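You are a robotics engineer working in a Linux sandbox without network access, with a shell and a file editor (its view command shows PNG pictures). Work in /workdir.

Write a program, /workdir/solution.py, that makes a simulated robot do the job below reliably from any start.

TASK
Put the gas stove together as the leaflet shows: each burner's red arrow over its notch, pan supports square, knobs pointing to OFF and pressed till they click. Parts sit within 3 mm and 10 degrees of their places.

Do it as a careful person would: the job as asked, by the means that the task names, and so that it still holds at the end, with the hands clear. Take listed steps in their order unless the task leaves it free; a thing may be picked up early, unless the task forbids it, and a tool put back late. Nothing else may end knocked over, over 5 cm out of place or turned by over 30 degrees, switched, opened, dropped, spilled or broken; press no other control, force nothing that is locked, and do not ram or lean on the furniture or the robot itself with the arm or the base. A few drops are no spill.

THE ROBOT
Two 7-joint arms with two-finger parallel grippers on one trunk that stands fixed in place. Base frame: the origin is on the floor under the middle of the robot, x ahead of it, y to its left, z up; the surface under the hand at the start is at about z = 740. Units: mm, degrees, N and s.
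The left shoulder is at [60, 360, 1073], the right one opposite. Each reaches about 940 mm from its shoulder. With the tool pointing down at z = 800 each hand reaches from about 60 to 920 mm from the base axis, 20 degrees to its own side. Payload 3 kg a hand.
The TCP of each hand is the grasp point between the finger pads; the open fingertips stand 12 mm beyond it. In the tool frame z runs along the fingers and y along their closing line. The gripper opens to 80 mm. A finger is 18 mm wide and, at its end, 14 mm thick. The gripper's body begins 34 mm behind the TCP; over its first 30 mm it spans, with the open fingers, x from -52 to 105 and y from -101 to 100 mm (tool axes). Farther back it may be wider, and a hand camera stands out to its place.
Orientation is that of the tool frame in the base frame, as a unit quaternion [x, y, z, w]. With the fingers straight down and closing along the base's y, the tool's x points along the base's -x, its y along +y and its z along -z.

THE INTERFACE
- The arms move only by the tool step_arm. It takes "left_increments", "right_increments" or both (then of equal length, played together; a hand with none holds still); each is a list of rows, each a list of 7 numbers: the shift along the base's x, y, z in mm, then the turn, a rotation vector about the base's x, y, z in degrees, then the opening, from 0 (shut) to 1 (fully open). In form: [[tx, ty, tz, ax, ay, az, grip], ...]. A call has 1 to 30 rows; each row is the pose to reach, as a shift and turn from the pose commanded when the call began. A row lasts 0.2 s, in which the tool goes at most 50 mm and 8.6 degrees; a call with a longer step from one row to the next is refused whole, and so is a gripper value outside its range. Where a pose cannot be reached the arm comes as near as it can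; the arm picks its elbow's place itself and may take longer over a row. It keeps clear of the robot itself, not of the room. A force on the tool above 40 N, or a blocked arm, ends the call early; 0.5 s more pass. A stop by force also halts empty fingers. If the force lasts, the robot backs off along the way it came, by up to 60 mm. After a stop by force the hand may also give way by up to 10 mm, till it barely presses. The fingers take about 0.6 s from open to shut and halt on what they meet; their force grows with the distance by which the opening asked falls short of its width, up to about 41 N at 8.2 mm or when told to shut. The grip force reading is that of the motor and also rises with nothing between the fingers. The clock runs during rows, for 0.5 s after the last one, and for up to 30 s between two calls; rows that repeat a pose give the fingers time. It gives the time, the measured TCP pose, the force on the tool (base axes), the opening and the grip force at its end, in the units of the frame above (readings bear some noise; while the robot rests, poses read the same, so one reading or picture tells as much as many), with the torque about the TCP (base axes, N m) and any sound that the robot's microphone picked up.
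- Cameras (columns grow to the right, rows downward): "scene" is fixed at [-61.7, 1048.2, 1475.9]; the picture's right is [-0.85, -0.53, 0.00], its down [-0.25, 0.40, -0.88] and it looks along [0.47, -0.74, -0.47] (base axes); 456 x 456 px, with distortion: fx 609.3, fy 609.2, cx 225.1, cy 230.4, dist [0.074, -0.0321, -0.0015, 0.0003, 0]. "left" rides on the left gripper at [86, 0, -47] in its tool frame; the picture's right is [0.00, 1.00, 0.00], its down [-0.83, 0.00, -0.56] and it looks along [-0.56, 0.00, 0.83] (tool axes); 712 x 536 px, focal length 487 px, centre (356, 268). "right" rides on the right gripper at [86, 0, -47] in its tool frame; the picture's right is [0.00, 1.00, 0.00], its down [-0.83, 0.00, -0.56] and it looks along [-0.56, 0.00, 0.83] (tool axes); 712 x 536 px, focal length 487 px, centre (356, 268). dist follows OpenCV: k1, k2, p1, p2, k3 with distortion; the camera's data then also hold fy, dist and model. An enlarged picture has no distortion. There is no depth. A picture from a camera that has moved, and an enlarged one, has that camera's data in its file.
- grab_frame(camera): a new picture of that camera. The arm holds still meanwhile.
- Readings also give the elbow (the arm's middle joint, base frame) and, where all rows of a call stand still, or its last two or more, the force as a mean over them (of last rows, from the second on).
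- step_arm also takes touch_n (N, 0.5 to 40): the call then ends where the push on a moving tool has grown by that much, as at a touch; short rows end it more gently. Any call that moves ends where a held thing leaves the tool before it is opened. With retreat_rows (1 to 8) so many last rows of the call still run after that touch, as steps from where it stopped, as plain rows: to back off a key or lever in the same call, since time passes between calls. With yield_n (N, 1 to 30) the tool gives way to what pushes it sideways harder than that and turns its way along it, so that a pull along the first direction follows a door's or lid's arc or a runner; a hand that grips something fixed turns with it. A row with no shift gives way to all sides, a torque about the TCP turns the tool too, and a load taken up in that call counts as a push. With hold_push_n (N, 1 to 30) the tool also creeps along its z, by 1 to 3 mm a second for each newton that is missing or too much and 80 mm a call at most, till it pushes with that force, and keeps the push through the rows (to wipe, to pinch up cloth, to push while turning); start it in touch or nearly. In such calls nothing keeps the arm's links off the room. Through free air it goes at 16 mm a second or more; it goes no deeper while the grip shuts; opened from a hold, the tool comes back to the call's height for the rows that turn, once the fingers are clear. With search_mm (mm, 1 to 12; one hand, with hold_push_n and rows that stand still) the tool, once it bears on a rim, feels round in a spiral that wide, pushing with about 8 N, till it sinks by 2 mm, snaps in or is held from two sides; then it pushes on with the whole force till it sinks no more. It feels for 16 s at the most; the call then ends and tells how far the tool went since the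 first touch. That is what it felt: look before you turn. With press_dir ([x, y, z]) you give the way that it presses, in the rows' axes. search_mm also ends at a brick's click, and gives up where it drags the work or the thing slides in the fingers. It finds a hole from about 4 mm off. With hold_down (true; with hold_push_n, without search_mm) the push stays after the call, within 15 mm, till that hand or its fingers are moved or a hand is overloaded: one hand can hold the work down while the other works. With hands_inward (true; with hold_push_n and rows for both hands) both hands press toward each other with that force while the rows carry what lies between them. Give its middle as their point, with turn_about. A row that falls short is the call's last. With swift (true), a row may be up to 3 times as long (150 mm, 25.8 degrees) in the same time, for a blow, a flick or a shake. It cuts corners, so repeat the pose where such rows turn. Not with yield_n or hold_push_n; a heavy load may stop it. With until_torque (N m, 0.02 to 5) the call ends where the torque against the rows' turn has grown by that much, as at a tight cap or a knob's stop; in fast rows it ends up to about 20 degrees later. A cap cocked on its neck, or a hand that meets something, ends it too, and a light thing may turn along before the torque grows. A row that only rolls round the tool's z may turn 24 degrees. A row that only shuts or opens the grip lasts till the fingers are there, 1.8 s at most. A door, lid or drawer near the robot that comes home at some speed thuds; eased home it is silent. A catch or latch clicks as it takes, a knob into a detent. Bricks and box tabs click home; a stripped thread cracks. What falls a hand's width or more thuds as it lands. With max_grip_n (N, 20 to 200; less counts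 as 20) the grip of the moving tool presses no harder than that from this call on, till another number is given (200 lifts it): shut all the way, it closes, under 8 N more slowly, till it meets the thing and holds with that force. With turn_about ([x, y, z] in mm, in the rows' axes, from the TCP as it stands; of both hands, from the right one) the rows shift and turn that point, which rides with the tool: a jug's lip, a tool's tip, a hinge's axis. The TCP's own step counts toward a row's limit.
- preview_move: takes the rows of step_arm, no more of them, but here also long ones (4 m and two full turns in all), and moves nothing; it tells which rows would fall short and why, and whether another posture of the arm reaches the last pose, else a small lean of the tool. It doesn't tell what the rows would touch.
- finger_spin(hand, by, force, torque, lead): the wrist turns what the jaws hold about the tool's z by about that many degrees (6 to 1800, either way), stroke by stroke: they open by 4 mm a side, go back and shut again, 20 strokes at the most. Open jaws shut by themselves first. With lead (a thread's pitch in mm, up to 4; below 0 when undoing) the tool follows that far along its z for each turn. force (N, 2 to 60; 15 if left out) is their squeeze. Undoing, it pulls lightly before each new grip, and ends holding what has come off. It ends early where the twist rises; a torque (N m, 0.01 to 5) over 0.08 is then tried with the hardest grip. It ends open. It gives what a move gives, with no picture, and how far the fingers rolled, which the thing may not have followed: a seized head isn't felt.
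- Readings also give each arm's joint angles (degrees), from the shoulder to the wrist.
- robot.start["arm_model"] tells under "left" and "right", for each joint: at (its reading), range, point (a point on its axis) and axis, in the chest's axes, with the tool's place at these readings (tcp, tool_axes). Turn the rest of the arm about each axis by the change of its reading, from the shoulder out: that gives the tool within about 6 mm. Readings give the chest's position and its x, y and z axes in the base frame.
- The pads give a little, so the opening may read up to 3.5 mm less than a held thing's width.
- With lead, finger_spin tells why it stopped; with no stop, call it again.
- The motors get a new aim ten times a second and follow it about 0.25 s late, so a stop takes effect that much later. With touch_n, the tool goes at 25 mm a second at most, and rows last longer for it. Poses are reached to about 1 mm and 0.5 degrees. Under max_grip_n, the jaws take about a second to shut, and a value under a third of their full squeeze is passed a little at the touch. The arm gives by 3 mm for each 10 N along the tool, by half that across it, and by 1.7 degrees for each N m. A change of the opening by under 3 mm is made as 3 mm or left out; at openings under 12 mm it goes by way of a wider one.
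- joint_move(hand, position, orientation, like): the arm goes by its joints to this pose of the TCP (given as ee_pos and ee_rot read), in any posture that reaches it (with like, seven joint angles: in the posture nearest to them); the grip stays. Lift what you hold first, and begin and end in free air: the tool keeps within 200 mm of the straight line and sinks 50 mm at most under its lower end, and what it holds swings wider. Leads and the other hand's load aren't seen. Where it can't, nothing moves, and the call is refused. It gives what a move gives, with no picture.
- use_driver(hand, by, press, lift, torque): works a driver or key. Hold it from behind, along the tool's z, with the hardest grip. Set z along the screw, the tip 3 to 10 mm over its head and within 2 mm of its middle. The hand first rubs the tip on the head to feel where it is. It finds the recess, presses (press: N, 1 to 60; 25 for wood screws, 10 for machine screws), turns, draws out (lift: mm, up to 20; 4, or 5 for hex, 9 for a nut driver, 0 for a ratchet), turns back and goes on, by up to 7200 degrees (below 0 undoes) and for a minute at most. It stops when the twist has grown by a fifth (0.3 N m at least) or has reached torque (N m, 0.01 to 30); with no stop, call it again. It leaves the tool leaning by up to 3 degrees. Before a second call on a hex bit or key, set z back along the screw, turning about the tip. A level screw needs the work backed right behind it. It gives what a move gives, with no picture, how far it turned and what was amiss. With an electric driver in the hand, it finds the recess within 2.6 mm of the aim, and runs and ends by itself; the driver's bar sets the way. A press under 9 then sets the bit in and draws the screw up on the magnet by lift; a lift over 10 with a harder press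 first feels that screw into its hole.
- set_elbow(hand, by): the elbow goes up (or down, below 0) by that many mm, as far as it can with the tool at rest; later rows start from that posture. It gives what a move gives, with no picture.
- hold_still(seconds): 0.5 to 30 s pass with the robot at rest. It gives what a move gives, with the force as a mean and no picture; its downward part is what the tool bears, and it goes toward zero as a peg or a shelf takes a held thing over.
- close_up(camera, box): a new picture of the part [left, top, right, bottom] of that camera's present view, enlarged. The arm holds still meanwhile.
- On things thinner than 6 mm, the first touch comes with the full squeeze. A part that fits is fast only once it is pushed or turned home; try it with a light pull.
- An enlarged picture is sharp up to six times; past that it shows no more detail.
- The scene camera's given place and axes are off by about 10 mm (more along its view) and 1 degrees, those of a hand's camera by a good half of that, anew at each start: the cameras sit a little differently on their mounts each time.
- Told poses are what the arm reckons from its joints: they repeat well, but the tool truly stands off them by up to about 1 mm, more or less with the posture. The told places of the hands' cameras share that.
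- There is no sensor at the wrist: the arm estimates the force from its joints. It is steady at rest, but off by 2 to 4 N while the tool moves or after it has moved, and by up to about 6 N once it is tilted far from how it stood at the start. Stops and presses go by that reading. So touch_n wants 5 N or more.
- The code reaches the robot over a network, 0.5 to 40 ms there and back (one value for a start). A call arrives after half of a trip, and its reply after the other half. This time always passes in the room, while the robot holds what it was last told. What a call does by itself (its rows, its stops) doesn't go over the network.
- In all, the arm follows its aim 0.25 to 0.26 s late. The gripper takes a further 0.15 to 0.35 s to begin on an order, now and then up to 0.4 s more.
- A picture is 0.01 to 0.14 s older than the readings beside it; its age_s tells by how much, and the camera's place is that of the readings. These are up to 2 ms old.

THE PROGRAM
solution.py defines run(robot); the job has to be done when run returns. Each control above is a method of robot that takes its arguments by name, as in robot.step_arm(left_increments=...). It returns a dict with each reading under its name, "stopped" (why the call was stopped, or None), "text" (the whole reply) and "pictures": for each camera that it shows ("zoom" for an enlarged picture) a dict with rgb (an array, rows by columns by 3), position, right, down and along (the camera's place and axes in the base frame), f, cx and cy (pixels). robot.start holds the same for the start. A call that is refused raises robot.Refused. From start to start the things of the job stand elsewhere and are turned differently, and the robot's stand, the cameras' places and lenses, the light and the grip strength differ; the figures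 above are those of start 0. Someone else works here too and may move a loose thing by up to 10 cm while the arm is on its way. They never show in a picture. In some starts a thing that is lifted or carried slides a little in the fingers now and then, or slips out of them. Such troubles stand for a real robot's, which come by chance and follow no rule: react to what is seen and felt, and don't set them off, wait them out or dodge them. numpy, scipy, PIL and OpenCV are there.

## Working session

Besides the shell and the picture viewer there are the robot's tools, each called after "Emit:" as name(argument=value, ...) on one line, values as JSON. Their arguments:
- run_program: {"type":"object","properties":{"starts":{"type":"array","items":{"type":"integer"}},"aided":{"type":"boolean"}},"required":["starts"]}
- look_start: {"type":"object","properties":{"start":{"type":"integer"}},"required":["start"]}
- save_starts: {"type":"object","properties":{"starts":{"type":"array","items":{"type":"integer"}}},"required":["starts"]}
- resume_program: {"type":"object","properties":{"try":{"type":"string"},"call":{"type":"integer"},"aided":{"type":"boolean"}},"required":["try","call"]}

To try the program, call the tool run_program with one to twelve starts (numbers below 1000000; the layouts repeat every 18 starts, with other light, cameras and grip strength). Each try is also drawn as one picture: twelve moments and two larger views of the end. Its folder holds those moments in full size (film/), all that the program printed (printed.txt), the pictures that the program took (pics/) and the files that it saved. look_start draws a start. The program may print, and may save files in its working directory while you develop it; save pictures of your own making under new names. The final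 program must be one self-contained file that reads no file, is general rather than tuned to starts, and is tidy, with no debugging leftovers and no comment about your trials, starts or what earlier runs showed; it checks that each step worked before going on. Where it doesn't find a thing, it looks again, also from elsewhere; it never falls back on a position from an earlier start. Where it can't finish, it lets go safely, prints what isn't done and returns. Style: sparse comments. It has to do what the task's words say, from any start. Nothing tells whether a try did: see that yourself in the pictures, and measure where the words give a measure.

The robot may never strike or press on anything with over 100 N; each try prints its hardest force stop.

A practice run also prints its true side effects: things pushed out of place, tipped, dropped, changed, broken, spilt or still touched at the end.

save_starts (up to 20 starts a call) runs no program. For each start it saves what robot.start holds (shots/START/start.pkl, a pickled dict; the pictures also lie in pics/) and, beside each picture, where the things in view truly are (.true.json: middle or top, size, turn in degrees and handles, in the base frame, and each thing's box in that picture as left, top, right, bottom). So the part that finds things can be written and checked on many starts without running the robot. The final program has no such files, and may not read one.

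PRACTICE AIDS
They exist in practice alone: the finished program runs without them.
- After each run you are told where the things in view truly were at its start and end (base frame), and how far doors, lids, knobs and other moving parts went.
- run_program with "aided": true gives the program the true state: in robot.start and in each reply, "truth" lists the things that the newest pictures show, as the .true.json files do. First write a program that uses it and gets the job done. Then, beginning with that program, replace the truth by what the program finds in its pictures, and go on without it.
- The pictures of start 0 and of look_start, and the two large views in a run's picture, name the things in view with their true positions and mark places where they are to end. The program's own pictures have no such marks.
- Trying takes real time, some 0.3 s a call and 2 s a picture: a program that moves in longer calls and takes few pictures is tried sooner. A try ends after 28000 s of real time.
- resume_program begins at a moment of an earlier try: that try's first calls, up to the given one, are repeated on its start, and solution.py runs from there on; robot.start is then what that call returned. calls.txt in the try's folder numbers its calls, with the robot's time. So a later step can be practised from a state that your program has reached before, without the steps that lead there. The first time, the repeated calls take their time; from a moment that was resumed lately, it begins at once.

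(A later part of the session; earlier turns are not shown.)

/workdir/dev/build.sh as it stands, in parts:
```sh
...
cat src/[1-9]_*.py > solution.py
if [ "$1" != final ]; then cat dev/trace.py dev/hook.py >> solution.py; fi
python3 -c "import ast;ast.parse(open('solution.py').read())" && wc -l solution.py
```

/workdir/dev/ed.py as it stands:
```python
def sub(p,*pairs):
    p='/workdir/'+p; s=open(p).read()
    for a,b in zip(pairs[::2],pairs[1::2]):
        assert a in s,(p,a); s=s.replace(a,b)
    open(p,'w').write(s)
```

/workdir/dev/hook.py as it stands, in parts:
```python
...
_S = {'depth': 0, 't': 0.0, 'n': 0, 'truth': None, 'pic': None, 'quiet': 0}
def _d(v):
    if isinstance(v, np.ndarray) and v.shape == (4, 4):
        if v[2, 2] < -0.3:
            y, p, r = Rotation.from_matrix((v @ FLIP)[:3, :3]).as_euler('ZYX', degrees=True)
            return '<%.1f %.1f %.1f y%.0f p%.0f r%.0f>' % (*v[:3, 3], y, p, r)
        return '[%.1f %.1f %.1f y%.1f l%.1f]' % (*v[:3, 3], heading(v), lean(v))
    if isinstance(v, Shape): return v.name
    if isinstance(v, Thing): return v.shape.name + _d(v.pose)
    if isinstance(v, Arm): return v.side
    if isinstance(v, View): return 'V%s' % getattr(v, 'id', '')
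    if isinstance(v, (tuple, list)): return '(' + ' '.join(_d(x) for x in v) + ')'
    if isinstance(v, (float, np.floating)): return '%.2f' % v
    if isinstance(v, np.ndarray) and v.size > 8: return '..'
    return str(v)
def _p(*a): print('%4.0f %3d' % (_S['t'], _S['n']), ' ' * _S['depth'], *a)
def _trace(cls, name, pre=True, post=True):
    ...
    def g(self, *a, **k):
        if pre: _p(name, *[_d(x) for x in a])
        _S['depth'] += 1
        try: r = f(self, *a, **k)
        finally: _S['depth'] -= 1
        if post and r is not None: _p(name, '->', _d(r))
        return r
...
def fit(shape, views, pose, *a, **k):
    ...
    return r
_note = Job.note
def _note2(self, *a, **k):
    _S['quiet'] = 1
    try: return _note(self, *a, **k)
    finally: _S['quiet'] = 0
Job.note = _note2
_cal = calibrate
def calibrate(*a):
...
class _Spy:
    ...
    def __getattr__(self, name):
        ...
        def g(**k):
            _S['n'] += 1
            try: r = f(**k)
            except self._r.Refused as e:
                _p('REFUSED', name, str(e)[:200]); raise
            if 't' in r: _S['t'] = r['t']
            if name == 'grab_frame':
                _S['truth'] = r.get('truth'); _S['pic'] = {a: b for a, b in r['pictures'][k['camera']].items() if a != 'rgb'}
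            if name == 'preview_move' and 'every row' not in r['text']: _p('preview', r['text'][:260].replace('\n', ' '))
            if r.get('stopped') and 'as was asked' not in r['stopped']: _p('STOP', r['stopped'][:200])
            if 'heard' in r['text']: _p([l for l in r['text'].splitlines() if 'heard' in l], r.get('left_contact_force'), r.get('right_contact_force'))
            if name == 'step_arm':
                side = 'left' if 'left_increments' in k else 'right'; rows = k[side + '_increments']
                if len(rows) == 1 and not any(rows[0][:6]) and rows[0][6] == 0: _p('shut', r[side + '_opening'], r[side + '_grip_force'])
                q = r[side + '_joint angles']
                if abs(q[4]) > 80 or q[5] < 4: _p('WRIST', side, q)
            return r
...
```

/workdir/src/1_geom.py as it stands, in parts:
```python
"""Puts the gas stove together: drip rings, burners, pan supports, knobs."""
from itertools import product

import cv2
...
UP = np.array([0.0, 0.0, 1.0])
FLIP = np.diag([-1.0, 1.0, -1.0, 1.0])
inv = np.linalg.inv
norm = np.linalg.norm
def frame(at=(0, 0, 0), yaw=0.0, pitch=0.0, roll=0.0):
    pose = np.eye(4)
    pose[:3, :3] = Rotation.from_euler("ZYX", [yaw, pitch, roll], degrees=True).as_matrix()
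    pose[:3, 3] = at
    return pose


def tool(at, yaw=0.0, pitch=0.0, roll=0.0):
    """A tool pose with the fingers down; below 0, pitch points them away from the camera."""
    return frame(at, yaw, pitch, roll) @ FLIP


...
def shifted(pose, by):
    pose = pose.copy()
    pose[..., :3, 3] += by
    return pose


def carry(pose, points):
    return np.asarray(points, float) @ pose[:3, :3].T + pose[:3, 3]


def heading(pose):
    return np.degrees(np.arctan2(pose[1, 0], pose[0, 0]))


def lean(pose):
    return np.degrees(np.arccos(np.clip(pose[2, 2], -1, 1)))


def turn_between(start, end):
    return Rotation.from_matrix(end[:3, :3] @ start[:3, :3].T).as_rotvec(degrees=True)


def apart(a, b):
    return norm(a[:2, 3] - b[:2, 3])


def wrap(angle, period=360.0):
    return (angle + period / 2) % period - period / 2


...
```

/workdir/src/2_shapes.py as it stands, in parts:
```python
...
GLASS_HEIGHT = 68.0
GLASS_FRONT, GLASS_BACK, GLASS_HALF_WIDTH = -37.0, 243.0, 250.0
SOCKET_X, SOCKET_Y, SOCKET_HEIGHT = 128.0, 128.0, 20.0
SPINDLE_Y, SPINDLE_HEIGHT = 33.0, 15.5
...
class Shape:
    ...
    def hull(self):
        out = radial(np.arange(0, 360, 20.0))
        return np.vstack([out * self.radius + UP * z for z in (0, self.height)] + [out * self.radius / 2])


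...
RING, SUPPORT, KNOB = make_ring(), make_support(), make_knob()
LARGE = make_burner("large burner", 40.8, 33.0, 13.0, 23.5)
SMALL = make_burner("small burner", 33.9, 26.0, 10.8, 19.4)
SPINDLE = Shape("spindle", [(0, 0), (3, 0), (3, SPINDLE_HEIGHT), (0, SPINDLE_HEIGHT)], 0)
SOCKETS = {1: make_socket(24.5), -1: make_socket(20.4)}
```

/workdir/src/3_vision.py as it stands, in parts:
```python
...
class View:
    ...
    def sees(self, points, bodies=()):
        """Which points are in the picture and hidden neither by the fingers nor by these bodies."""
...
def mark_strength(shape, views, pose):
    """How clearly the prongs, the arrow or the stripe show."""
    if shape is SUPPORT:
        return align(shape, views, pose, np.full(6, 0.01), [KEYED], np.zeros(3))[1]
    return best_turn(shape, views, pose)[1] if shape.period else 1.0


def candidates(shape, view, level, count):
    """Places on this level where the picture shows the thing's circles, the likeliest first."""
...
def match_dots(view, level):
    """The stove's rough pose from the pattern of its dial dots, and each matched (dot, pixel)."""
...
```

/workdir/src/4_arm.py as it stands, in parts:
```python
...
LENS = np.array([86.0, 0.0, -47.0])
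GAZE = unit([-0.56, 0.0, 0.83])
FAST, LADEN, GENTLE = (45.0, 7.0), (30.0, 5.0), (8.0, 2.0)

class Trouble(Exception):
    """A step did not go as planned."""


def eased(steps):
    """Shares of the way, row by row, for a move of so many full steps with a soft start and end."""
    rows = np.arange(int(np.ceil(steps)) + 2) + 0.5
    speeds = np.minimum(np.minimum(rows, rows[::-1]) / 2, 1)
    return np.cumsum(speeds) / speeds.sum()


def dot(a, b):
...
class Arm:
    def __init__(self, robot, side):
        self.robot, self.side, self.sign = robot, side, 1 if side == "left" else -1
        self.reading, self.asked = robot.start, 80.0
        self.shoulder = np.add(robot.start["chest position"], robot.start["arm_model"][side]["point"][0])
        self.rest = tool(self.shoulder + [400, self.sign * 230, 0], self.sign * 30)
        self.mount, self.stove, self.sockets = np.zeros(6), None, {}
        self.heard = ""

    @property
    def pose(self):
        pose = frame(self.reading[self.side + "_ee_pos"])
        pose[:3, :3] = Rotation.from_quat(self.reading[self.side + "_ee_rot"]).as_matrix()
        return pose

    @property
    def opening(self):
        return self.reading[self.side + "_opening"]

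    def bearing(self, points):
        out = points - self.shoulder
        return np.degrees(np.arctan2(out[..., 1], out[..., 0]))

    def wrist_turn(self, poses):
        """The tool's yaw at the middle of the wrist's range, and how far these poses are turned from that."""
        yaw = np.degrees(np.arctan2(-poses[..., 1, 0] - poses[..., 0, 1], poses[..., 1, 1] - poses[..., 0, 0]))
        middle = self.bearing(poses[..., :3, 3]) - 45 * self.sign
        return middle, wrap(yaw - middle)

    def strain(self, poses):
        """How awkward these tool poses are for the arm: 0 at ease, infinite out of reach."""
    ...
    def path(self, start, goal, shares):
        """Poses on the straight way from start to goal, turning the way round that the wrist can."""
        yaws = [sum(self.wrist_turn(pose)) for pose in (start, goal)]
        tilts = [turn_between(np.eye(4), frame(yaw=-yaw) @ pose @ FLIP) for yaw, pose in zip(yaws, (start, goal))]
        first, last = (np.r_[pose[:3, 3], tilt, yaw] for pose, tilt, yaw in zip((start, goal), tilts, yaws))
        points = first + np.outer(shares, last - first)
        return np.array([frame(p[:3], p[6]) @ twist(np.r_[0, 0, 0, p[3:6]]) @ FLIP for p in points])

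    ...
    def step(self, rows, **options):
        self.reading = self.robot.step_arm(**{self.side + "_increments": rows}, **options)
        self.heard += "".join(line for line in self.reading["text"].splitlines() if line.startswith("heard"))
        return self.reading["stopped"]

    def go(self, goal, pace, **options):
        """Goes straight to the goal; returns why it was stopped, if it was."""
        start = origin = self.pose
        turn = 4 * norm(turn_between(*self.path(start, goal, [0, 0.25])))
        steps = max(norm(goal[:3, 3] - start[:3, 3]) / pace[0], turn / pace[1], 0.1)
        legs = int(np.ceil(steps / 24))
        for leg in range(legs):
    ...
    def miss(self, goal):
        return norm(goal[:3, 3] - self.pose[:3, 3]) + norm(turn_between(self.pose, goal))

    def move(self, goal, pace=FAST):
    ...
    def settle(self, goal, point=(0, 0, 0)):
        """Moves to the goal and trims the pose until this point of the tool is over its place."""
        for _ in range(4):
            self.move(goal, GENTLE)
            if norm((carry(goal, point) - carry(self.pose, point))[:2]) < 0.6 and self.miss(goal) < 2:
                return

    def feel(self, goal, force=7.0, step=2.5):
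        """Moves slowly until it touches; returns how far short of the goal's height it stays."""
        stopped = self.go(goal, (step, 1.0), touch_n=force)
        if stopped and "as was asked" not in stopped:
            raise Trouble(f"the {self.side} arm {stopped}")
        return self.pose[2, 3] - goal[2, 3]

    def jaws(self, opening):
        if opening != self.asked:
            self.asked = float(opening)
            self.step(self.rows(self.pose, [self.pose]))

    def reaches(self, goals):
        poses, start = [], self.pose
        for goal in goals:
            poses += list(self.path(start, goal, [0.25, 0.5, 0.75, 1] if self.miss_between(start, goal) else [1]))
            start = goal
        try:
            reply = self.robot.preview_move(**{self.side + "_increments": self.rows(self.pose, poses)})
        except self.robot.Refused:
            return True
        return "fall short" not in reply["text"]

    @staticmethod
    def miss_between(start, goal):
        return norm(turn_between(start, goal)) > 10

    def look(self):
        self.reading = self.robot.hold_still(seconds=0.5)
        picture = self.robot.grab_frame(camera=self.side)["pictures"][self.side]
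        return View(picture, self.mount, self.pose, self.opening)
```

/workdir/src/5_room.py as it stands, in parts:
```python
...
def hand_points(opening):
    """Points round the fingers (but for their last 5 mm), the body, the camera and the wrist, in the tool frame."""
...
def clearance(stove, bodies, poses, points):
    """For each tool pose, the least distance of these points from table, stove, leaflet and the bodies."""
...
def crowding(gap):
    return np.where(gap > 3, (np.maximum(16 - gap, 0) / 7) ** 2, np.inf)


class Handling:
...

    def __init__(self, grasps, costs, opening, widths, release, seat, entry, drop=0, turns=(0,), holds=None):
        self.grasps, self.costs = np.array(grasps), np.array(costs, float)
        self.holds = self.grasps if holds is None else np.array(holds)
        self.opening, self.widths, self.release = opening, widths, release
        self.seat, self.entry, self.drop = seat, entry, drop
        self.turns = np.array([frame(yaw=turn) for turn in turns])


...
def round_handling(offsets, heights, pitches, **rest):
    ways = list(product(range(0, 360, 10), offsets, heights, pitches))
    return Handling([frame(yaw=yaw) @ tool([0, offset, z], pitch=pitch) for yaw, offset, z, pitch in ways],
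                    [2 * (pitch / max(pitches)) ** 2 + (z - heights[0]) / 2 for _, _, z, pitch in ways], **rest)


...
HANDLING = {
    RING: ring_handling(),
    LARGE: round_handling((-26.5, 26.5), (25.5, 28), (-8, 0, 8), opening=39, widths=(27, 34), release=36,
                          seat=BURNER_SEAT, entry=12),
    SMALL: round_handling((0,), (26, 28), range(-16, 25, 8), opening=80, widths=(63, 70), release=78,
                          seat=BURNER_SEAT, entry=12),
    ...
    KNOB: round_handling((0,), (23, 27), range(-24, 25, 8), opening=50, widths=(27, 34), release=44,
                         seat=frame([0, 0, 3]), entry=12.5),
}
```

View /workdir/start0/pics/000_scene.png

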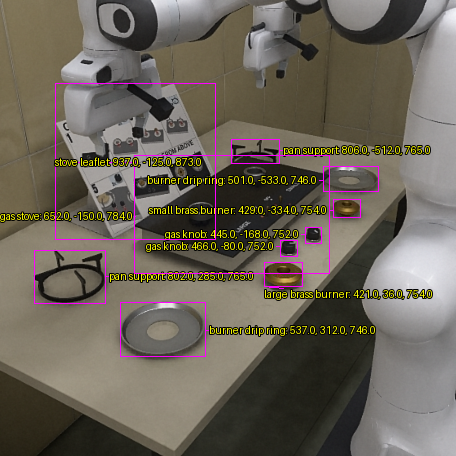

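```bash
cd /workdir && mkdir -p old && cp -r src old/src_v1 && git init -q 2>/dev/null; rm src/6_job.py
cat > src/6_workplace.py <<'E'
# ---------------------------------------------------------------- the workplace

STEPS = [(RING, 1), (RING, -1), (LARGE, 1), (SMALL, -1), (SUPPORT, 1), (SUPPORT, -1), (KNOB, 1), (KNOB, -1)]
TABLE_HEIGHT = 740.0
PROOF = {RING: (0.45, 0), SUPPORT: (0.38, 0.36), LARGE: (0.45, 0.12), SMALL: (0.45, 0.12), KNOB: (0.5, 0.7)}


class Thing:
    def __init__(self, shape, pose):
        self.shape, self.pose, self.seated = shape, pose, False


def recognise(shape, views, pose, shift, rise, tilt):
    """The pose of a part of this shape near this one, or None."""
    pose, score = fit(shape, views, pose, shift, rise, tilt, 180)
    least_score, least_mark = PROOF[shape]
    if score < least_score or max(view.sees(carry(pose, shape.hull())).mean() for view in views) < 0.35:
        return None
    return pose if mark_strength(shape, views, pose) > least_mark else None


class Workplace:
    """What is known of the stove and the parts, and how the hands get about among them."""

    def __init__(self, robot):
        self.arms = {1: Arm(robot, "left"), -1: Arm(robot, "right")}
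        self.stove, self.things = None, []

    def bodies(self, apart_from=None):
        """The things that stand in the way, but for those round the middle of this pose."""
        bodies = [(thing.shape, thing.pose) for thing in self.things]
        bodies += [(SOCKETS[side], self.stove @ frame([SOCKET_X, side * SOCKET_Y, 0])) for side in (1, -1)]
        bodies += [(SPINDLE, self.stove @ frame([0, side * SPINDLE_Y, 0])) for side in (1, -1)]
        return [(shape, pose) for shape, pose in bodies if apart_from is None or apart(pose, apart_from) > 12]

    def gap(self, poses, points, apart_from=None):
        if self.stove is None:
            return np.full(len(poses), 99.0)
        return clearance(self.stove, self.bodies(apart_from), poses, points)

    def effort(self, arm, poses, opening, apart_from=None):
        cost = arm.strain(poses)
        within = np.isfinite(cost)
        if within.any():
            cost[within] += crowding(self.gap(poses[within], hand_points(opening), apart_from))
        return cost

    def make_way(self, arm):
        other = self.arms[-arm.sign]
        if other.miss(other.rest) > 30:
            self.cross(other, other.rest)

    def travel(self, arm, goal):
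        self.make_way(arm)
        self.cross(arm, goal)

    def cross(self, arm, goal):
        """Goes to the goal, rising no more than the things between demand."""
        start, points, pace, margin = arm.pose, hand_points(arm.opening), FAST, 25
        if arm.load:
            points, pace, margin = np.vstack([points, carry(arm.load.pose, arm.load.shape.hull())]), LADEN, 14
        for floor in np.arange(min(start[2, 3], goal[2, 3], 1150), 1200, 15):
            first, last = (shifted(pose, UP * max(floor - pose[2, 3], 0)) for pose in (start, goal))
            if self.gap(arm.path(first, last, np.linspace(0, 1, 40)), points).min() > margin:
                break
        for pose in (first, last, goal):
            if arm.miss(pose) > 4:
                arm.move(pose, pace)

    def look_at(self, arm, point, distance, turn=0.0, pitch=25.0):
        """A picture of the point from about this side and pitch."""
        ways = [(t, p, d) for t in range(-60, 61, 20) for p in range(-25, 36, 5) for d in (1, 1.3, 1.7)]
        poses = np.array([tool(point, arm.bearing(point) + turn + t, p) @ frame(-LENS - GAZE * distance * d)
                          for t, p, d in ways])
        costs = self.effort(arm, poses, 110) + [(t / 30) ** 2 + ((p - pitch) / 15) ** 2 + 10 * (d - 1) for t, p, d in ways]
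        if not np.isfinite(costs.min()):
            raise Trouble(f"the {arm.side} camera can't be brought there")
        self.travel(arm, poses[costs.argmin()])
        return arm.look()

    def find_stove(self, arm):
        level = TABLE_HEIGHT + GLASS_HEIGHT
        for pitch, x, y in product((15, -5), (600, 450, 720), (-150, 100, -400, 330)):
            with suppress(Trouble):
                found = match_dots(self.look_at(arm, np.array([x, y, level]), 380, pitch=pitch), level)
                if found:
                    self.stove = found[0]
                    return
        raise Trouble("the stove was not found")

    def calibrate(self, arm):
        """Finds the camera's mounting error, and the stove and its sockets as this arm reckons them."""
        sightings = []
        outlooks = [(0, 0, 320, 0, 20), (0, 0, 170, 55, 15), (0, 0, 170, -55, 15), (0, 0, 170, 0, -20),
                    (10, 0, 160, 0, 30), (0, -70, 220, 25, 5), (0, 70, 220, -25, 5), (40, 0, 240, 0, 0),
                    (0, 0, 200, 80, 0), (0, 0, 200, -80, 0), (0, 0, 190, 30, -15), (0, 0, 190, -30, -15)]
        for x, y, distance, turn, pitch in outlooks:
            with suppress(Trouble):
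                view = self.look_at(arm, carry(self.stove, [x, y, 0]), distance, turn, pitch)
                found = match_dots(view, self.stove[2, 3])
                if found:
                    sightings.append((view, found[1]))
            if len(sightings) >= 4:
                arm.mount, arm.stove, error = calibrate(sightings, self.stove, np.zeros(6))
                if len(sightings) >= 6 and error < 0.5:
                    break
        if arm.stove is None:
            raise Trouble(f"the {arm.side} camera could not make out the stove's dials")
        self.stove = arm.stove
        arm.sockets = {side: arm.stove @ frame([SOCKET_X, side * SOCKET_Y, 0]) for side in (1, -1)}
        for side in {1, arm.sign}:
            with suppress(Trouble):
                socket = arm.sockets[side]
                seen, score = fit(SOCKETS[side], [self.look_at(arm, socket[:3, 3], 170)], socket, 2.5, 0.3, 0.01, 0)
                if score > 0.45 and apart(seen, socket) < 3:
                    arm.sockets[side] = seen

    def over_stove(self, pose):
        x, y, _ = carry(inv(self.stove), pose[:3, 3])
        return GLASS_FRONT < x < GLASS_BACK and abs(y) < GLASS_HALF_WIDTH

    def on_table(self, pose):
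        return abs(self.stove[2, 3] - GLASS_HEIGHT - pose[2, 3]) < 3 and lean(pose) < 3

    def loose(self, shape):
        return [thing for thing in self.things if thing.shape is shape and not thing.seated]

    def missing(self):
        wanted = [shape for shape, _ in STEPS]
        return [shape for shape in HANDLING if sum(t.shape is shape for t in self.things) < wanted.count(shape)]

    def is_known(self, shape, pose):
        return any(thing.shape is shape and apart(thing.pose, pose) < shape.radius for thing in self.things)

    def upright_parts(self, view, shape, on_stove=False):
        """The poses of parts of this shape that the picture shows standing where none was known."""
        level = self.stove[2, 3] - (0 if on_stove else GLASS_HEIGHT)
        for guess in candidates(shape, view, level, 4):
            if self.over_stove(guess) == on_stove and not self.is_known(shape, guess):
                pose = recognise(shape, [view], guess @ frame(yaw=heading(self.stove)), 5, 1, 0.1)
                if pose is not None:
                    yield pose

    def note(self, view, on_stove=False):
        for shape in self.missing():
            for pose in self.upright_parts(view, shape, on_stove):
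                if shape in self.missing():
                    self.things.append(Thing(shape, pose))

    def review(self, view, target):
        """Brings up to date the loose parts that have been moved into this picture."""
        for shape in HANDLING:
            others = [thing for thing in self.loose(shape) if thing is not target]
            for pose in self.upright_parts(view, shape) if others else ():
                nearest = min(others, key=lambda thing: apart(thing.pose, pose))
                if apart(nearest.pose, pose) < 130:
                    nearest.pose = pose

    def arm_for(self, point):
        return self.arms[1 if point[1] > self.stove[1, 3] else -1]

    def survey(self, shapes, near=None):
        """Looks over the table and the stove, first round this pose, until these parts are accounted for."""
        spots = [(-110, -150), (-30, -440), (230, -430), (-110, 150), (-30, 440), (230, 430)]
        points = [carry(self.stove, [x, y, -GLASS_HEIGHT]) for x, y in spots]
        points += [carry(self.stove, [100, side * SOCKET_Y, 0]) for side in (1, -1)]
        if near is not None:
            points = [near[:3, 3]] + sorted(points, key=lambda point: norm(point - near[:3, 3]))
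        for (distance, turn, pitch), point in product(((400, 0, 20), (300, 40, 30), (330, -40, 5)), points):
            if not set(shapes) & set(self.missing()):
                return
            with suppress(Trouble):
                view = self.look_at(self.arm_for(point), point, distance, turn, pitch)
                self.note(view)
                if self.over_stove(frame(point)):
                    self.note(view, on_stove=True)


E
cat > src/7_job.py <<'E'
# ---------------------------------------------------------------- the job

Plan = namedtuple("Plan", "cost arm thing pick grasp hold goal")
NUDGES = [(0, 0, 0), (0, 0, 0), (0, 0, 4), (0, 0, -4), (3, 0, 0), (-3, 0, 0), (0, 3, 0), (0, -3, 0), (0, 0, 8), (0, 0, -8)]


def nearest_turn(shape, pose, like):
    """Of the poses that look the same as this one, the one that is turned most like the other."""
    turn = wrap(heading(inv(pose) @ like))
    return pose @ frame(yaw=turn - wrap(turn, shape.period) if shape.period else turn)


def alike(one, other):
    pairs = (one.pick, other.pick), (one.goal @ one.hold, other.goal @ other.hold)
    return one.arm is other.arm and all(apart(a, b) < 25 and norm(turn_between(a, b)) < 22 for a, b in pairs)


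class Job(Workplace):
    def __init__(self, robot):
        super().__init__(robot)
        self.done, self.failed = {}, []

    def seat(self, arm, shape, side):
        base = arm.stove @ frame([0, side * SPINDLE_Y, 0]) if shape is KNOB else arm.sockets[side]
        return base @ HANDLING[shape].seat

    def plans(self, arm, thing, goals, costs):
        """Ways for the arm to bring the thing to one of these poses, which differ only in their turn."""
        how = HANDLING[thing.shape]
        picks = thing.pose @ how.grasps
        picking = how.costs + self.effort(arm, picks, how.opening, thing.pose)
        for i in np.flatnonzero(np.isfinite(picking)):
            ends = shifted(goals @ how.holds[i], UP * how.drop)
            swing = abs(sum(arm.wrist_turn(ends)) - sum(arm.wrist_turn(picks[i])))
            total = picking[i] + costs + self.effort(arm, ends, how.release, goals[0]) + swing / 150
            if np.isfinite(total.min()):
                yield Plan(total.min(), arm, thing, picks[i], how.grasps[i], how.holds[i], goals[total.argmin()])

    def easiest(self, plans):
        """The easiest of these plans that its arm can follow, if any."""
        refused = []
        for plan in sorted(plans, key=lambda plan: plan.cost + 8 * sum(alike(plan, other) for other in self.failed)):
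            if len(refused) < 25 and not any(alike(plan, other) for other in refused):
                lifted, end = shifted(plan.thing.pose @ plan.hold, UP * 110), plan.goal @ plan.hold
                self.make_way(plan.arm)
                if plan.arm.reaches([shifted(plan.pick, UP * 100), plan.pick, lifted, shifted(end, UP * 40), end]):
                    return plan
                refused.append(plan)
        return None

    def direct(self, things, side):
        plans = []
        for arm, thing in product(self.arms.values(), things):
            seat = self.seat(arm, thing.shape, side)
            plans += self.plans(arm, thing, seat @ HANDLING[thing.shape].turns, apart(thing.pose, seat) / 50)
        return self.easiest(plans)

    def stopover(self, thing, side):
        """A plan that sets the thing down on a free spot of the table from which its seat is easier to reach."""
        seat = self.seat(self.arms[side], thing.shape, side)
        spots = [(-115, y) for y in range(-320, 321, 40)] if thing.shape.radius < 50 else []
        spots += product(range(-60, 241, 60), (-450, -380, 380, 450))
        spots = [self.stove @ frame([x, y, -GLASS_HEIGHT]) for x, y in spots]
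        turns = np.arange(-180, 180, 20)
        costs = abs(wrap(heading(self.stove) + turns - heading(seat))) / 20 * (thing.shape.period == 360)
        for spot in sorted(spots, key=lambda spot: apart(spot, seat)):
            if all(apart(spot, other.pose) > thing.shape.radius + other.shape.radius + 25 for other in self.things):
                goals = np.array([spot @ frame(yaw=turn) for turn in turns])
                plan = self.easiest([plan for arm in self.arms.values() for plan in self.plans(arm, thing, goals, costs)])
                if plan:
                    return plan
        return None

    def approach(self, plan):
        """Brings the open hand over the thing; False if things no longer lie as they were planned for."""
        arm, thing, shape, planned = plan.arm, plan.thing, plan.thing.shape, plan.thing.pose
        rise, tilt = (1, 0.1) if self.on_table(planned) else (3, 4)
        arm.jaws(HANDLING[shape].opening)
        self.travel(arm, plan.pick @ frame([0, 0, -90]))
        view = arm.look()
        pose = recognise(shape, [view], planned, 8, rise, tilt)
        if pose is not None:
            thing.pose = pose = nearest_turn(shape, pose, planned)
            self.review(view, thing)
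            gap = self.gap((pose @ plan.grasp)[None], hand_points(arm.opening), pose)
            if apart(pose, planned) > 6 or norm(turn_between(planned, pose)) > 8 or gap < 1:
                return False
            arm.move(shifted(pose @ plan.grasp, UP * 26), LADEN)
            closer, score = fit(shape, [arm.look()], pose, 2.5, rise / 2, tilt, 4 if shape.period else 0)
            if score > PROOF[shape][0] - 0.05 and apart(closer, pose) < 3:
                thing.pose = closer
                return True
        self.failed.append(plan)
        self.things.remove(thing)
        self.survey([shape], planned)
        return False

    def take(self, plan):
        arm, thing = plan.arm, plan.thing
        how, pick = HANDLING[thing.shape], thing.pose @ plan.grasp
        arm.settle(shifted(pick, UP * 19))
        if arm.feel(pick) > 2.5:
            raise Trouble(f"the fingers met something above the {thing.shape.name}")
        arm.jaws(0)
        if not how.widths[0] < arm.opening < how.widths[1]:
            raise Trouble(f"the fingers did not close on the {thing.shape.name}")
        self.things.remove(thing)
        arm.load = Thing(thing.shape, inv(plan.hold))
        arm.move(shifted(thing.pose @ plan.hold, UP * (90 if thing.shape is RING else 45)), (12.0, 4.0))

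    def gauge(self, arm):
        """Sees how the held part sits in the hand; True if it sits as was thought."""
        view, load = arm.look(), arm.load
        if arm.opening < HANDLING[load.shape].widths[0]:
            raise Slip("the hand is empty")
        for bounds in (HANDLING[load.shape].play, (7, 7, 22, 10)):
            pose, score = fit(load.shape, [view], arm.pose @ load.pose, *bounds, pivot=inv(load.pose)[:3, 3])
            if score > 0.45:
                before, load.pose = load.pose, inv(arm.pose) @ pose
                return norm((load.pose - before)[:3, 3]) < 1 and norm(turn_between(before, load.pose)) < 1.5
        return True

    def lower(self, arm, goal, nudges):
        """Carries the held part to the goal and feels for its way down there; False if it stays up."""
        how, load = HANDLING[arm.load.shape], arm.load
        self.travel(arm, shifted(goal @ inv(load.pose), UP * (how.entry + 12)))
        for x, y, turn in nudges:
            if turn and load.shape.period != 360:
                continue
            aim = goal @ frame([x, y, 0], turn)
            for _ in range(4):
                steady = self.gauge(arm)
                arm.settle(shifted(aim @ inv(load.pose), UP * (how.entry + (3 if steady else 8))), load.pose[:3, 3])
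                if steady:
                    break
            if arm.feel(shifted(aim @ inv(load.pose), UP * how.drop)) < 3:
                return True
            arm.move(shifted(aim @ inv(load.pose), UP * (how.entry + 8)), GENTLE)
        return False

    def release(self, arm):
        thing = Thing(arm.load.shape, shifted(arm.pose @ arm.load.pose, -UP * HANDLING[arm.load.shape].drop))
        self.things.append(thing)
        arm.load = None
        arm.jaws(HANDLING[thing.shape].release)
        if abs(arm.pose[2, 1]) > 0.25:
            arm.move(arm.pose @ frame([0, 0, -22]), GENTLE)
        arm.move(shifted(arm.pose, UP * 55), SLOW)
        return thing

    def inspect(self, arm, thing, side):
        """Whether the thing sits in its place; its pose is brought up to date."""
        shape, seat = thing.shape, self.seat(arm, thing.shape, side)
        middle = carry(seat, UP * shape.height / 2)
        for outlooks in (((0, 25), (0, -5)), ((50, 10), (-50, 10))):
            views = [self.look_at(arm, middle, 100 + 1.7 * shape.radius, turn, pitch) for turn, pitch in outlooks]
            pose = recognise(shape, views, thing.pose, 5, 5, 6)
            if pose is not None:
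                thing.pose = pose
                turn = abs(wrap(heading(pose) - heading(seat), shape.period)) if shape.period else 0
                if apart(pose, seat) < 2.2 and abs(pose[2, 3] - seat[2, 3]) < 2.5 and lean(pose) < 3.5 and turn < 6:
                    return True
        if pose is None:
            self.things.remove(thing)
            self.survey([shape], seat)
        return False

    def press(self, arm, thing):
        """Presses the knob with the shut fingertips until it clicks."""
        poses = np.array([tool(carry(thing.pose, UP * (KNOB.height + 12)), yaw) for yaw in range(0, 360, 15)])
        costs = self.effort(arm, poses, 0, thing.pose) + abs(sum(arm.wrist_turn(poses)) - sum(arm.wrist_turn(arm.pose))) / 90
        if not np.isfinite(costs.min()):
            raise Trouble("there is no room to press the knob")
        pose = poses[costs.argmin()]
        arm.jaws(0)
        self.travel(arm, shifted(pose, UP * 8))
        arm.feel(shifted(pose, UP * -4), step=1.5)
        for _ in range(16):
            if arm.clicked or arm.force[2] > 34 or arm.step([[0, 0, -1.2, 0, 0, 0, 0]]):
                break
        arm.move(shifted(pose, UP * 45), SLOW)

    def let_go(self, plan, slipped):
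        """Frees the hand after trouble; a part that is still held goes back to where it was taken from."""
        arm = plan.arm
        if arm.load and not slipped:
            with suppress(Trouble):
                self.lower(arm, plan.thing.pose, NUDGES[:1])
                self.release(arm)
        load, arm.load = arm.load, None
        last_seen = arm.pose @ load.pose if load else None
        if arm.asked == 0:
            arm.jaws(min(arm.opening + 12, 80))
        arm.go(shifted(arm.pose, UP * 70), LADEN)
        if load:
            self.survey([load.shape], last_seen)

    def fit_part(self, shape, side):
        """One attempt to bring a part of this shape to its seat, or at least nearer to it."""
        self.survey([shape])
        things = [thing for thing in self.loose(shape) if not self.on_table(thing.pose)] or self.loose(shape)
        if not things:
            raise Stuck(f"no loose {shape.name} was found")
        direct = self.direct(things, side)
        plan = direct or self.stopover(min(things, key=lambda thing: -side * thing.pose[1, 3]), side)
        if not plan:
            raise Stuck(f"no way was found to bring a {shape.name} to its place")
        try:
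            if not self.approach(plan):
                return
            self.take(plan)
            plan.arm.clicked = False
            if not self.lower(plan.arm, plan.goal, NUDGES if direct else NUDGES[:1]):
                raise Trouble(f"the {shape.name} would not go down")
            thing = self.release(plan.arm)
            if not direct or not self.inspect(plan.arm, thing, side):
                return
            for _ in range(2):
                if shape is KNOB and not plan.arm.clicked:
                    self.press(plan.arm, thing)
            if shape is not KNOB or plan.arm.clicked:
                thing.seated, self.done[shape, side] = True, thing
        except Trouble as trouble:
            print(f"{shape.name}: {trouble}")
            if not isinstance(trouble, Slip):
                self.failed.append(plan)
            self.let_go(plan, isinstance(trouble, Slip))

    def work(self):
        self.find_stove(self.arms[-1])
        self.calibrate(self.arms[1])
        self.calibrate(self.arms[-1])
        self.survey(HANDLING)
        for step in STEPS:
            for _ in range(12):
                if step not in self.done:
                    with suppress(Trouble):
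                        self.fit_part(*step)
            if step not in self.done:
                raise Stuck(f"a {step[0].name} could not be fitted")


def run(robot):
    job = Job(robot)
    try:
        job.work()
    except (Stuck, Trouble) as reason:
        print(reason)
    for arm in job.arms.values():
        with suppress(Trouble):
            job.cross(arm, arm.rest)
    for shape, side in STEPS:
        if (shape, side) not in job.done:
            print(f"not done: the {job.arms[side].side} {shape.name}")
E
python3 - <<'E'
import sys; sys.path.insert(0,'dev')
from ed import sub
sub('src/1_geom.py','from itertools import product\n','from collections import namedtuple\nfrom contextlib import suppress\nfrom itertools import product\n')
sub('src/4_arm.py',
'FAST, LADEN, GENTLE = (45.0, 7.0), (30.0, 5.0), (8.0, 2.0)','FAST, LADEN, SLOW, GENTLE = (45.0, 7.0), (30.0, 5.0), (15.0, 2.0), (8.0, 2.0)',
'''    """A step did not go as planned."""
''','''    """A step did not go as planned."""


class Slip(Trouble):
    """The held part is out of the fingers."""


class Stuck(Exception):
    """The job can't be taken any further."""
''',
'''        self.heard = ""
''','''        self.load, self.clicked = None, False
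''',
'''    def bearing(self''','''    @property
    def force(self):
        return self.reading[self.side + "_contact_force"]

    def bearing(self''',
'''        self.reading = self.robot.step_arm(**{self.side + "_increments": rows}, **options)
        self.heard += "".join(line for line in self.reading["text"].splitlines() if line.startswith("heard"))
        return self.reading["stopped"]
''','''        try:
            self.reading = self.robot.step_arm(**{self.side + "_increments": rows}, **options)
        except self.robot.Refused as refusal:
            raise Trouble(f"the {self.side} arm refused: {refusal}") from refusal
        for line in self.reading["text"].splitlines():
            self.clicked |= line.startswith("heard") and ("snap" in line or "click" in line)
        if self.load and "left the tool" in (self.reading["stopped"] or ""):
            raise Slip(f"it slipped from the {self.side} hand")
        return self.reading["stopped"]
''',
'''[0.25, 0.5, 0.75, 1] if self.miss_between(start, goal) else [1]))''','''[0.25, 0.5, 0.75, 1] if norm(turn_between(start, goal)) > 10 else [1]))''',
'''    @staticmethod
    def miss_between(start, goal):
        return norm(turn_between(start, goal)) > 10

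''','')
sub('src/5_room.py',
'''release, seat, entry, drop=0, turns=(0,), holds=None):''','''release, seat, entry, play=(2.5, 3, 8, 6), drop=0, turns=(0,),
                 holds=None):''',
'self.seat, self.entry, self.drop = seat, entry, drop','self.seat, self.entry, self.play, self.drop = seat, entry, play, drop',
'''[2 * (pitch / max(pitches)) ** 2 + (z - heights[0]) / 2 for''','''[(4 if pitch < 0 else 2) * (pitch / max(pitches)) ** 2 + (z - heights[0]) / 2 for''',
'''seat=frame([0, 0, 3]), entry=12.5),''','''seat=frame([0, 0, 3]), entry=12.5, play=(1, 2.5, 6, 3)),''')
sub('dev/hook.py',
'''_note = Job.note
def _note2(self, *a, **k):
    _S['quiet'] = 1
    try: return _note(self, *a, **k)
    finally: _S['quiet'] = 0
Job.note = _note2
''','''def _hush(name):
    f = getattr(Job, name)
    def g(self, *a, **k):
        _S['quiet'] = 1
        try: return f(self, *a, **k)
        finally: _S['quiet'] = 0
    setattr(Job, name, g)
for _n in ('note', 'review'): _hush(_n)
''',
'''    if isinstance(v, (tuple, list)):''','''    if isinstance(v, Plan): return 'plan(%.1f %s %s pick%s end%s)' % (v.cost, v.arm.side, _d(v.thing), _d(v.pick), _d(v.goal @ v.hold))
    if isinstance(v, dict): return '{}'
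    if isinstance(v, (tuple, list)) and len(v) > 7: return '..'
    if isinstance(v, (tuple, list)):''',
'''        if pre: _p(name''','''        if pre and name not in NOPRE: _p(name''',
'''_p('STOP', r['stopped'][:200])''','''_p('STOP', r['stopped'][:120], r['left_ee_pos'] if 'left_increments' in k else r['right_ee_pos'], r['left_opening'], r['right_opening'], len(k.get('left_increments') or k.get('right_increments') or ()))''')
open('dev/trace.py','w').write('''

TRACE = ['calibrate', 'fit_part', 'direct', 'stopover', 'approach', 'take', 'lower', 'inspect', 'press', 'let_go']
QUIET = []
NOPRE = ['direct', 'approach', 'take']
''')
E
cat > dev/t4.py <<'E'
from lib import *
# the planner on the true layouts
class R: pass
KEY={RING:('ring',0),SUPPORT:('support',0),LARGE:('large',-90),SMALL:('small',-90),KNOB:('knob',90)}
def mk(s):
    r=R(); r.start=pickle.load(open('../shots/%d/start.pkl'%s,'rb')); job=Job(r); T={}
    for f in glob.glob('../shots/%d/pics/*.true.json'%s):
        for t in json.load(open(f))['things']: T[(t['name'],tuple(t['centre']))]=t
    st=[t for t in T.values() if t['name']=='gas stove'][0]; job.stove=frame([st['centre'][0]-107,st['centre'][1],808])
    job.make_way=lambda a:None
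    for a in job.arms.values():
        a.stove=job.stove; a.sockets={k:job.stove@frame([128,k*128,0]) for k in(1,-1)}; a.reaches=lambda g:True
    for sh,(k,off) in KEY.items():
        for t in T.values():
            if k in t['name']: job.things.append(Thing(sh,frame([*t['centre'][:2],740],t['yaw']+off)))
    return job
def ypr(v): return '%.0f/%.0f'%tuple(Rotation.from_matrix((v@FLIP)[:3,:3]).as_euler('ZYX',degrees=True)[:2])
def play(job):
    out=[]
    for sh,side in STEPS:
        for k in range(4):
            p=d=job.direct(job.loose(sh),side)
            if not p: p=job.stopover(min(job.loose(sh),key=lambda t:-side*t.pose[1,3]),side)
            if not p: out.append('FAIL '+sh.name); return out
            out.append('%s%s%s %.1f %s>%s'%('' if d else 'STOPOVER ',sh.name.split()[-1][0],p.arm.side[0].upper(),p.cost,ypr(p.pick),ypr(p.goal@p.hold))); p.thing.pose=p.goal
            if d: p.thing.seated=True; break
        else: out.append('FAIL loop '+sh.name); return out
    return out
if __name__=='__main__':
  for s in range(18):
    job=mk(s); t0=time.time(); out=play(job)
    print(s,'%.0fs'%(time.time()-t0),' | '.join(out[2:4]+out[6:]))
E
dev/build.sh; cd dev; python3 t4.py; nproc
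```

```text
1258 solution.py
0 2s bR 5.7 -15/0>70/0 | bR 5.3 1/8>-10/8 | kL 3.8 0/0>-150/0 | kL 6.5 -176/8>-30/8
1 3s bL 5.6 19/0>-60/0 | bR 7.7 -25/8>180/8 | kL 4.6 -2/0>-60/0 | kL 5.3 -58/0>-170/0
2 2s bR 6.0 -22/0>50/0 | bR 5.5 -16/8>20/8 | kL 3.4 -14/0>0/0 | kR 7.6 74/-8>20/-8
3 2s bL 6.3 -21/0>50/0 | bR 7.1 -33/8>70/8 | kL 4.0 163/16>-100/16 | kL 4.9 -8/-16>-90/-16
4 1s bR 5.4 -25/0>10/0 | bR 8.0 31/0>-50/0 | kL 3.5 -18/0>-150/0 | kL 7.7 157/24>-160/24
5 2s bL 5.4 18/0>-20/0 | bR 7.4 37/8>120/8 | kR 4.0 21/8>170/8 | kL 8.0 -5/-8>-150/-8
6 2s bR 5.2 3/0>-30/0 | bR 6.4 -19/8>140/8 | kR 3.8 15/0>180/0 | kR 4.3 -18/0>110/0
7 2s bR 5.8 129/0>180/0 | bR 5.9 34/8>-20/8 | kR 3.4 -23/8>70/8 | kR 5.4 9/0>100/0
8 3s bL 5.0 -29/0>-40/0 | bR 11.7 -3/0>80/0 | kL 3.4 3/0>-160/0 | kL 4.4 146/0>-70/0
9 2s bL 6.5 22/0>-120/0 | bR 6.3 -29/8>70/8 | kL 3.5 6/0>-150/0 | kL 5.9 17/-16>-100/-16
10 2s bR 6.7 97/0>-40/0 | bR 5.7 -3/8>50/8 | kL 2.9 3/0>0/0 | kL 5.0 174/16>-150/16
11 2s bR 6.1 156/0>180/0 | bR 12.5 169/0>80/0 | kL 3.0 -31/0>20/0 | kL 5.1 153/8>-150/8
12 1s bR 5.0 -11/0>-40/0 | bR 5.8 -20/8>20/8 | kL 2.8 -3/-8>10/-8 | kL 3.9 -5/-16>-40/-16
13 2s bR 6.3 16/0>180/0 | bR 6.7 -18/8>160/8 | kL 3.3 -166/16>160/16 | kL 4.2 32/0>-80/0
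14 2s bR 5.8 126/0>180/0 | bR 5.8 -2/8>50/8 | kL 3.0 -18/0>0/0 | kL 2.6 4/0>-60/0
15 2s bR 5.9 -20/0>70/0 | bR 7.1 -22/8>160/8 | kL 3.0 -22/0>30/0 | kR 5.1 -19/8>130/8
16 2s bR 6.4 -22/0>140/0 | bR 6.3 -12/8>-70/8 | kL 3.9 -10/0>180/0 | kR 10.9 -3/0>160/0
17 2s bR 6.0 -23/0>160/0 | bR 5.4 2/8>-30/8 | kL 3.7 16/0>-170/0 | kL 5.3 177/8>-20/8
2
```

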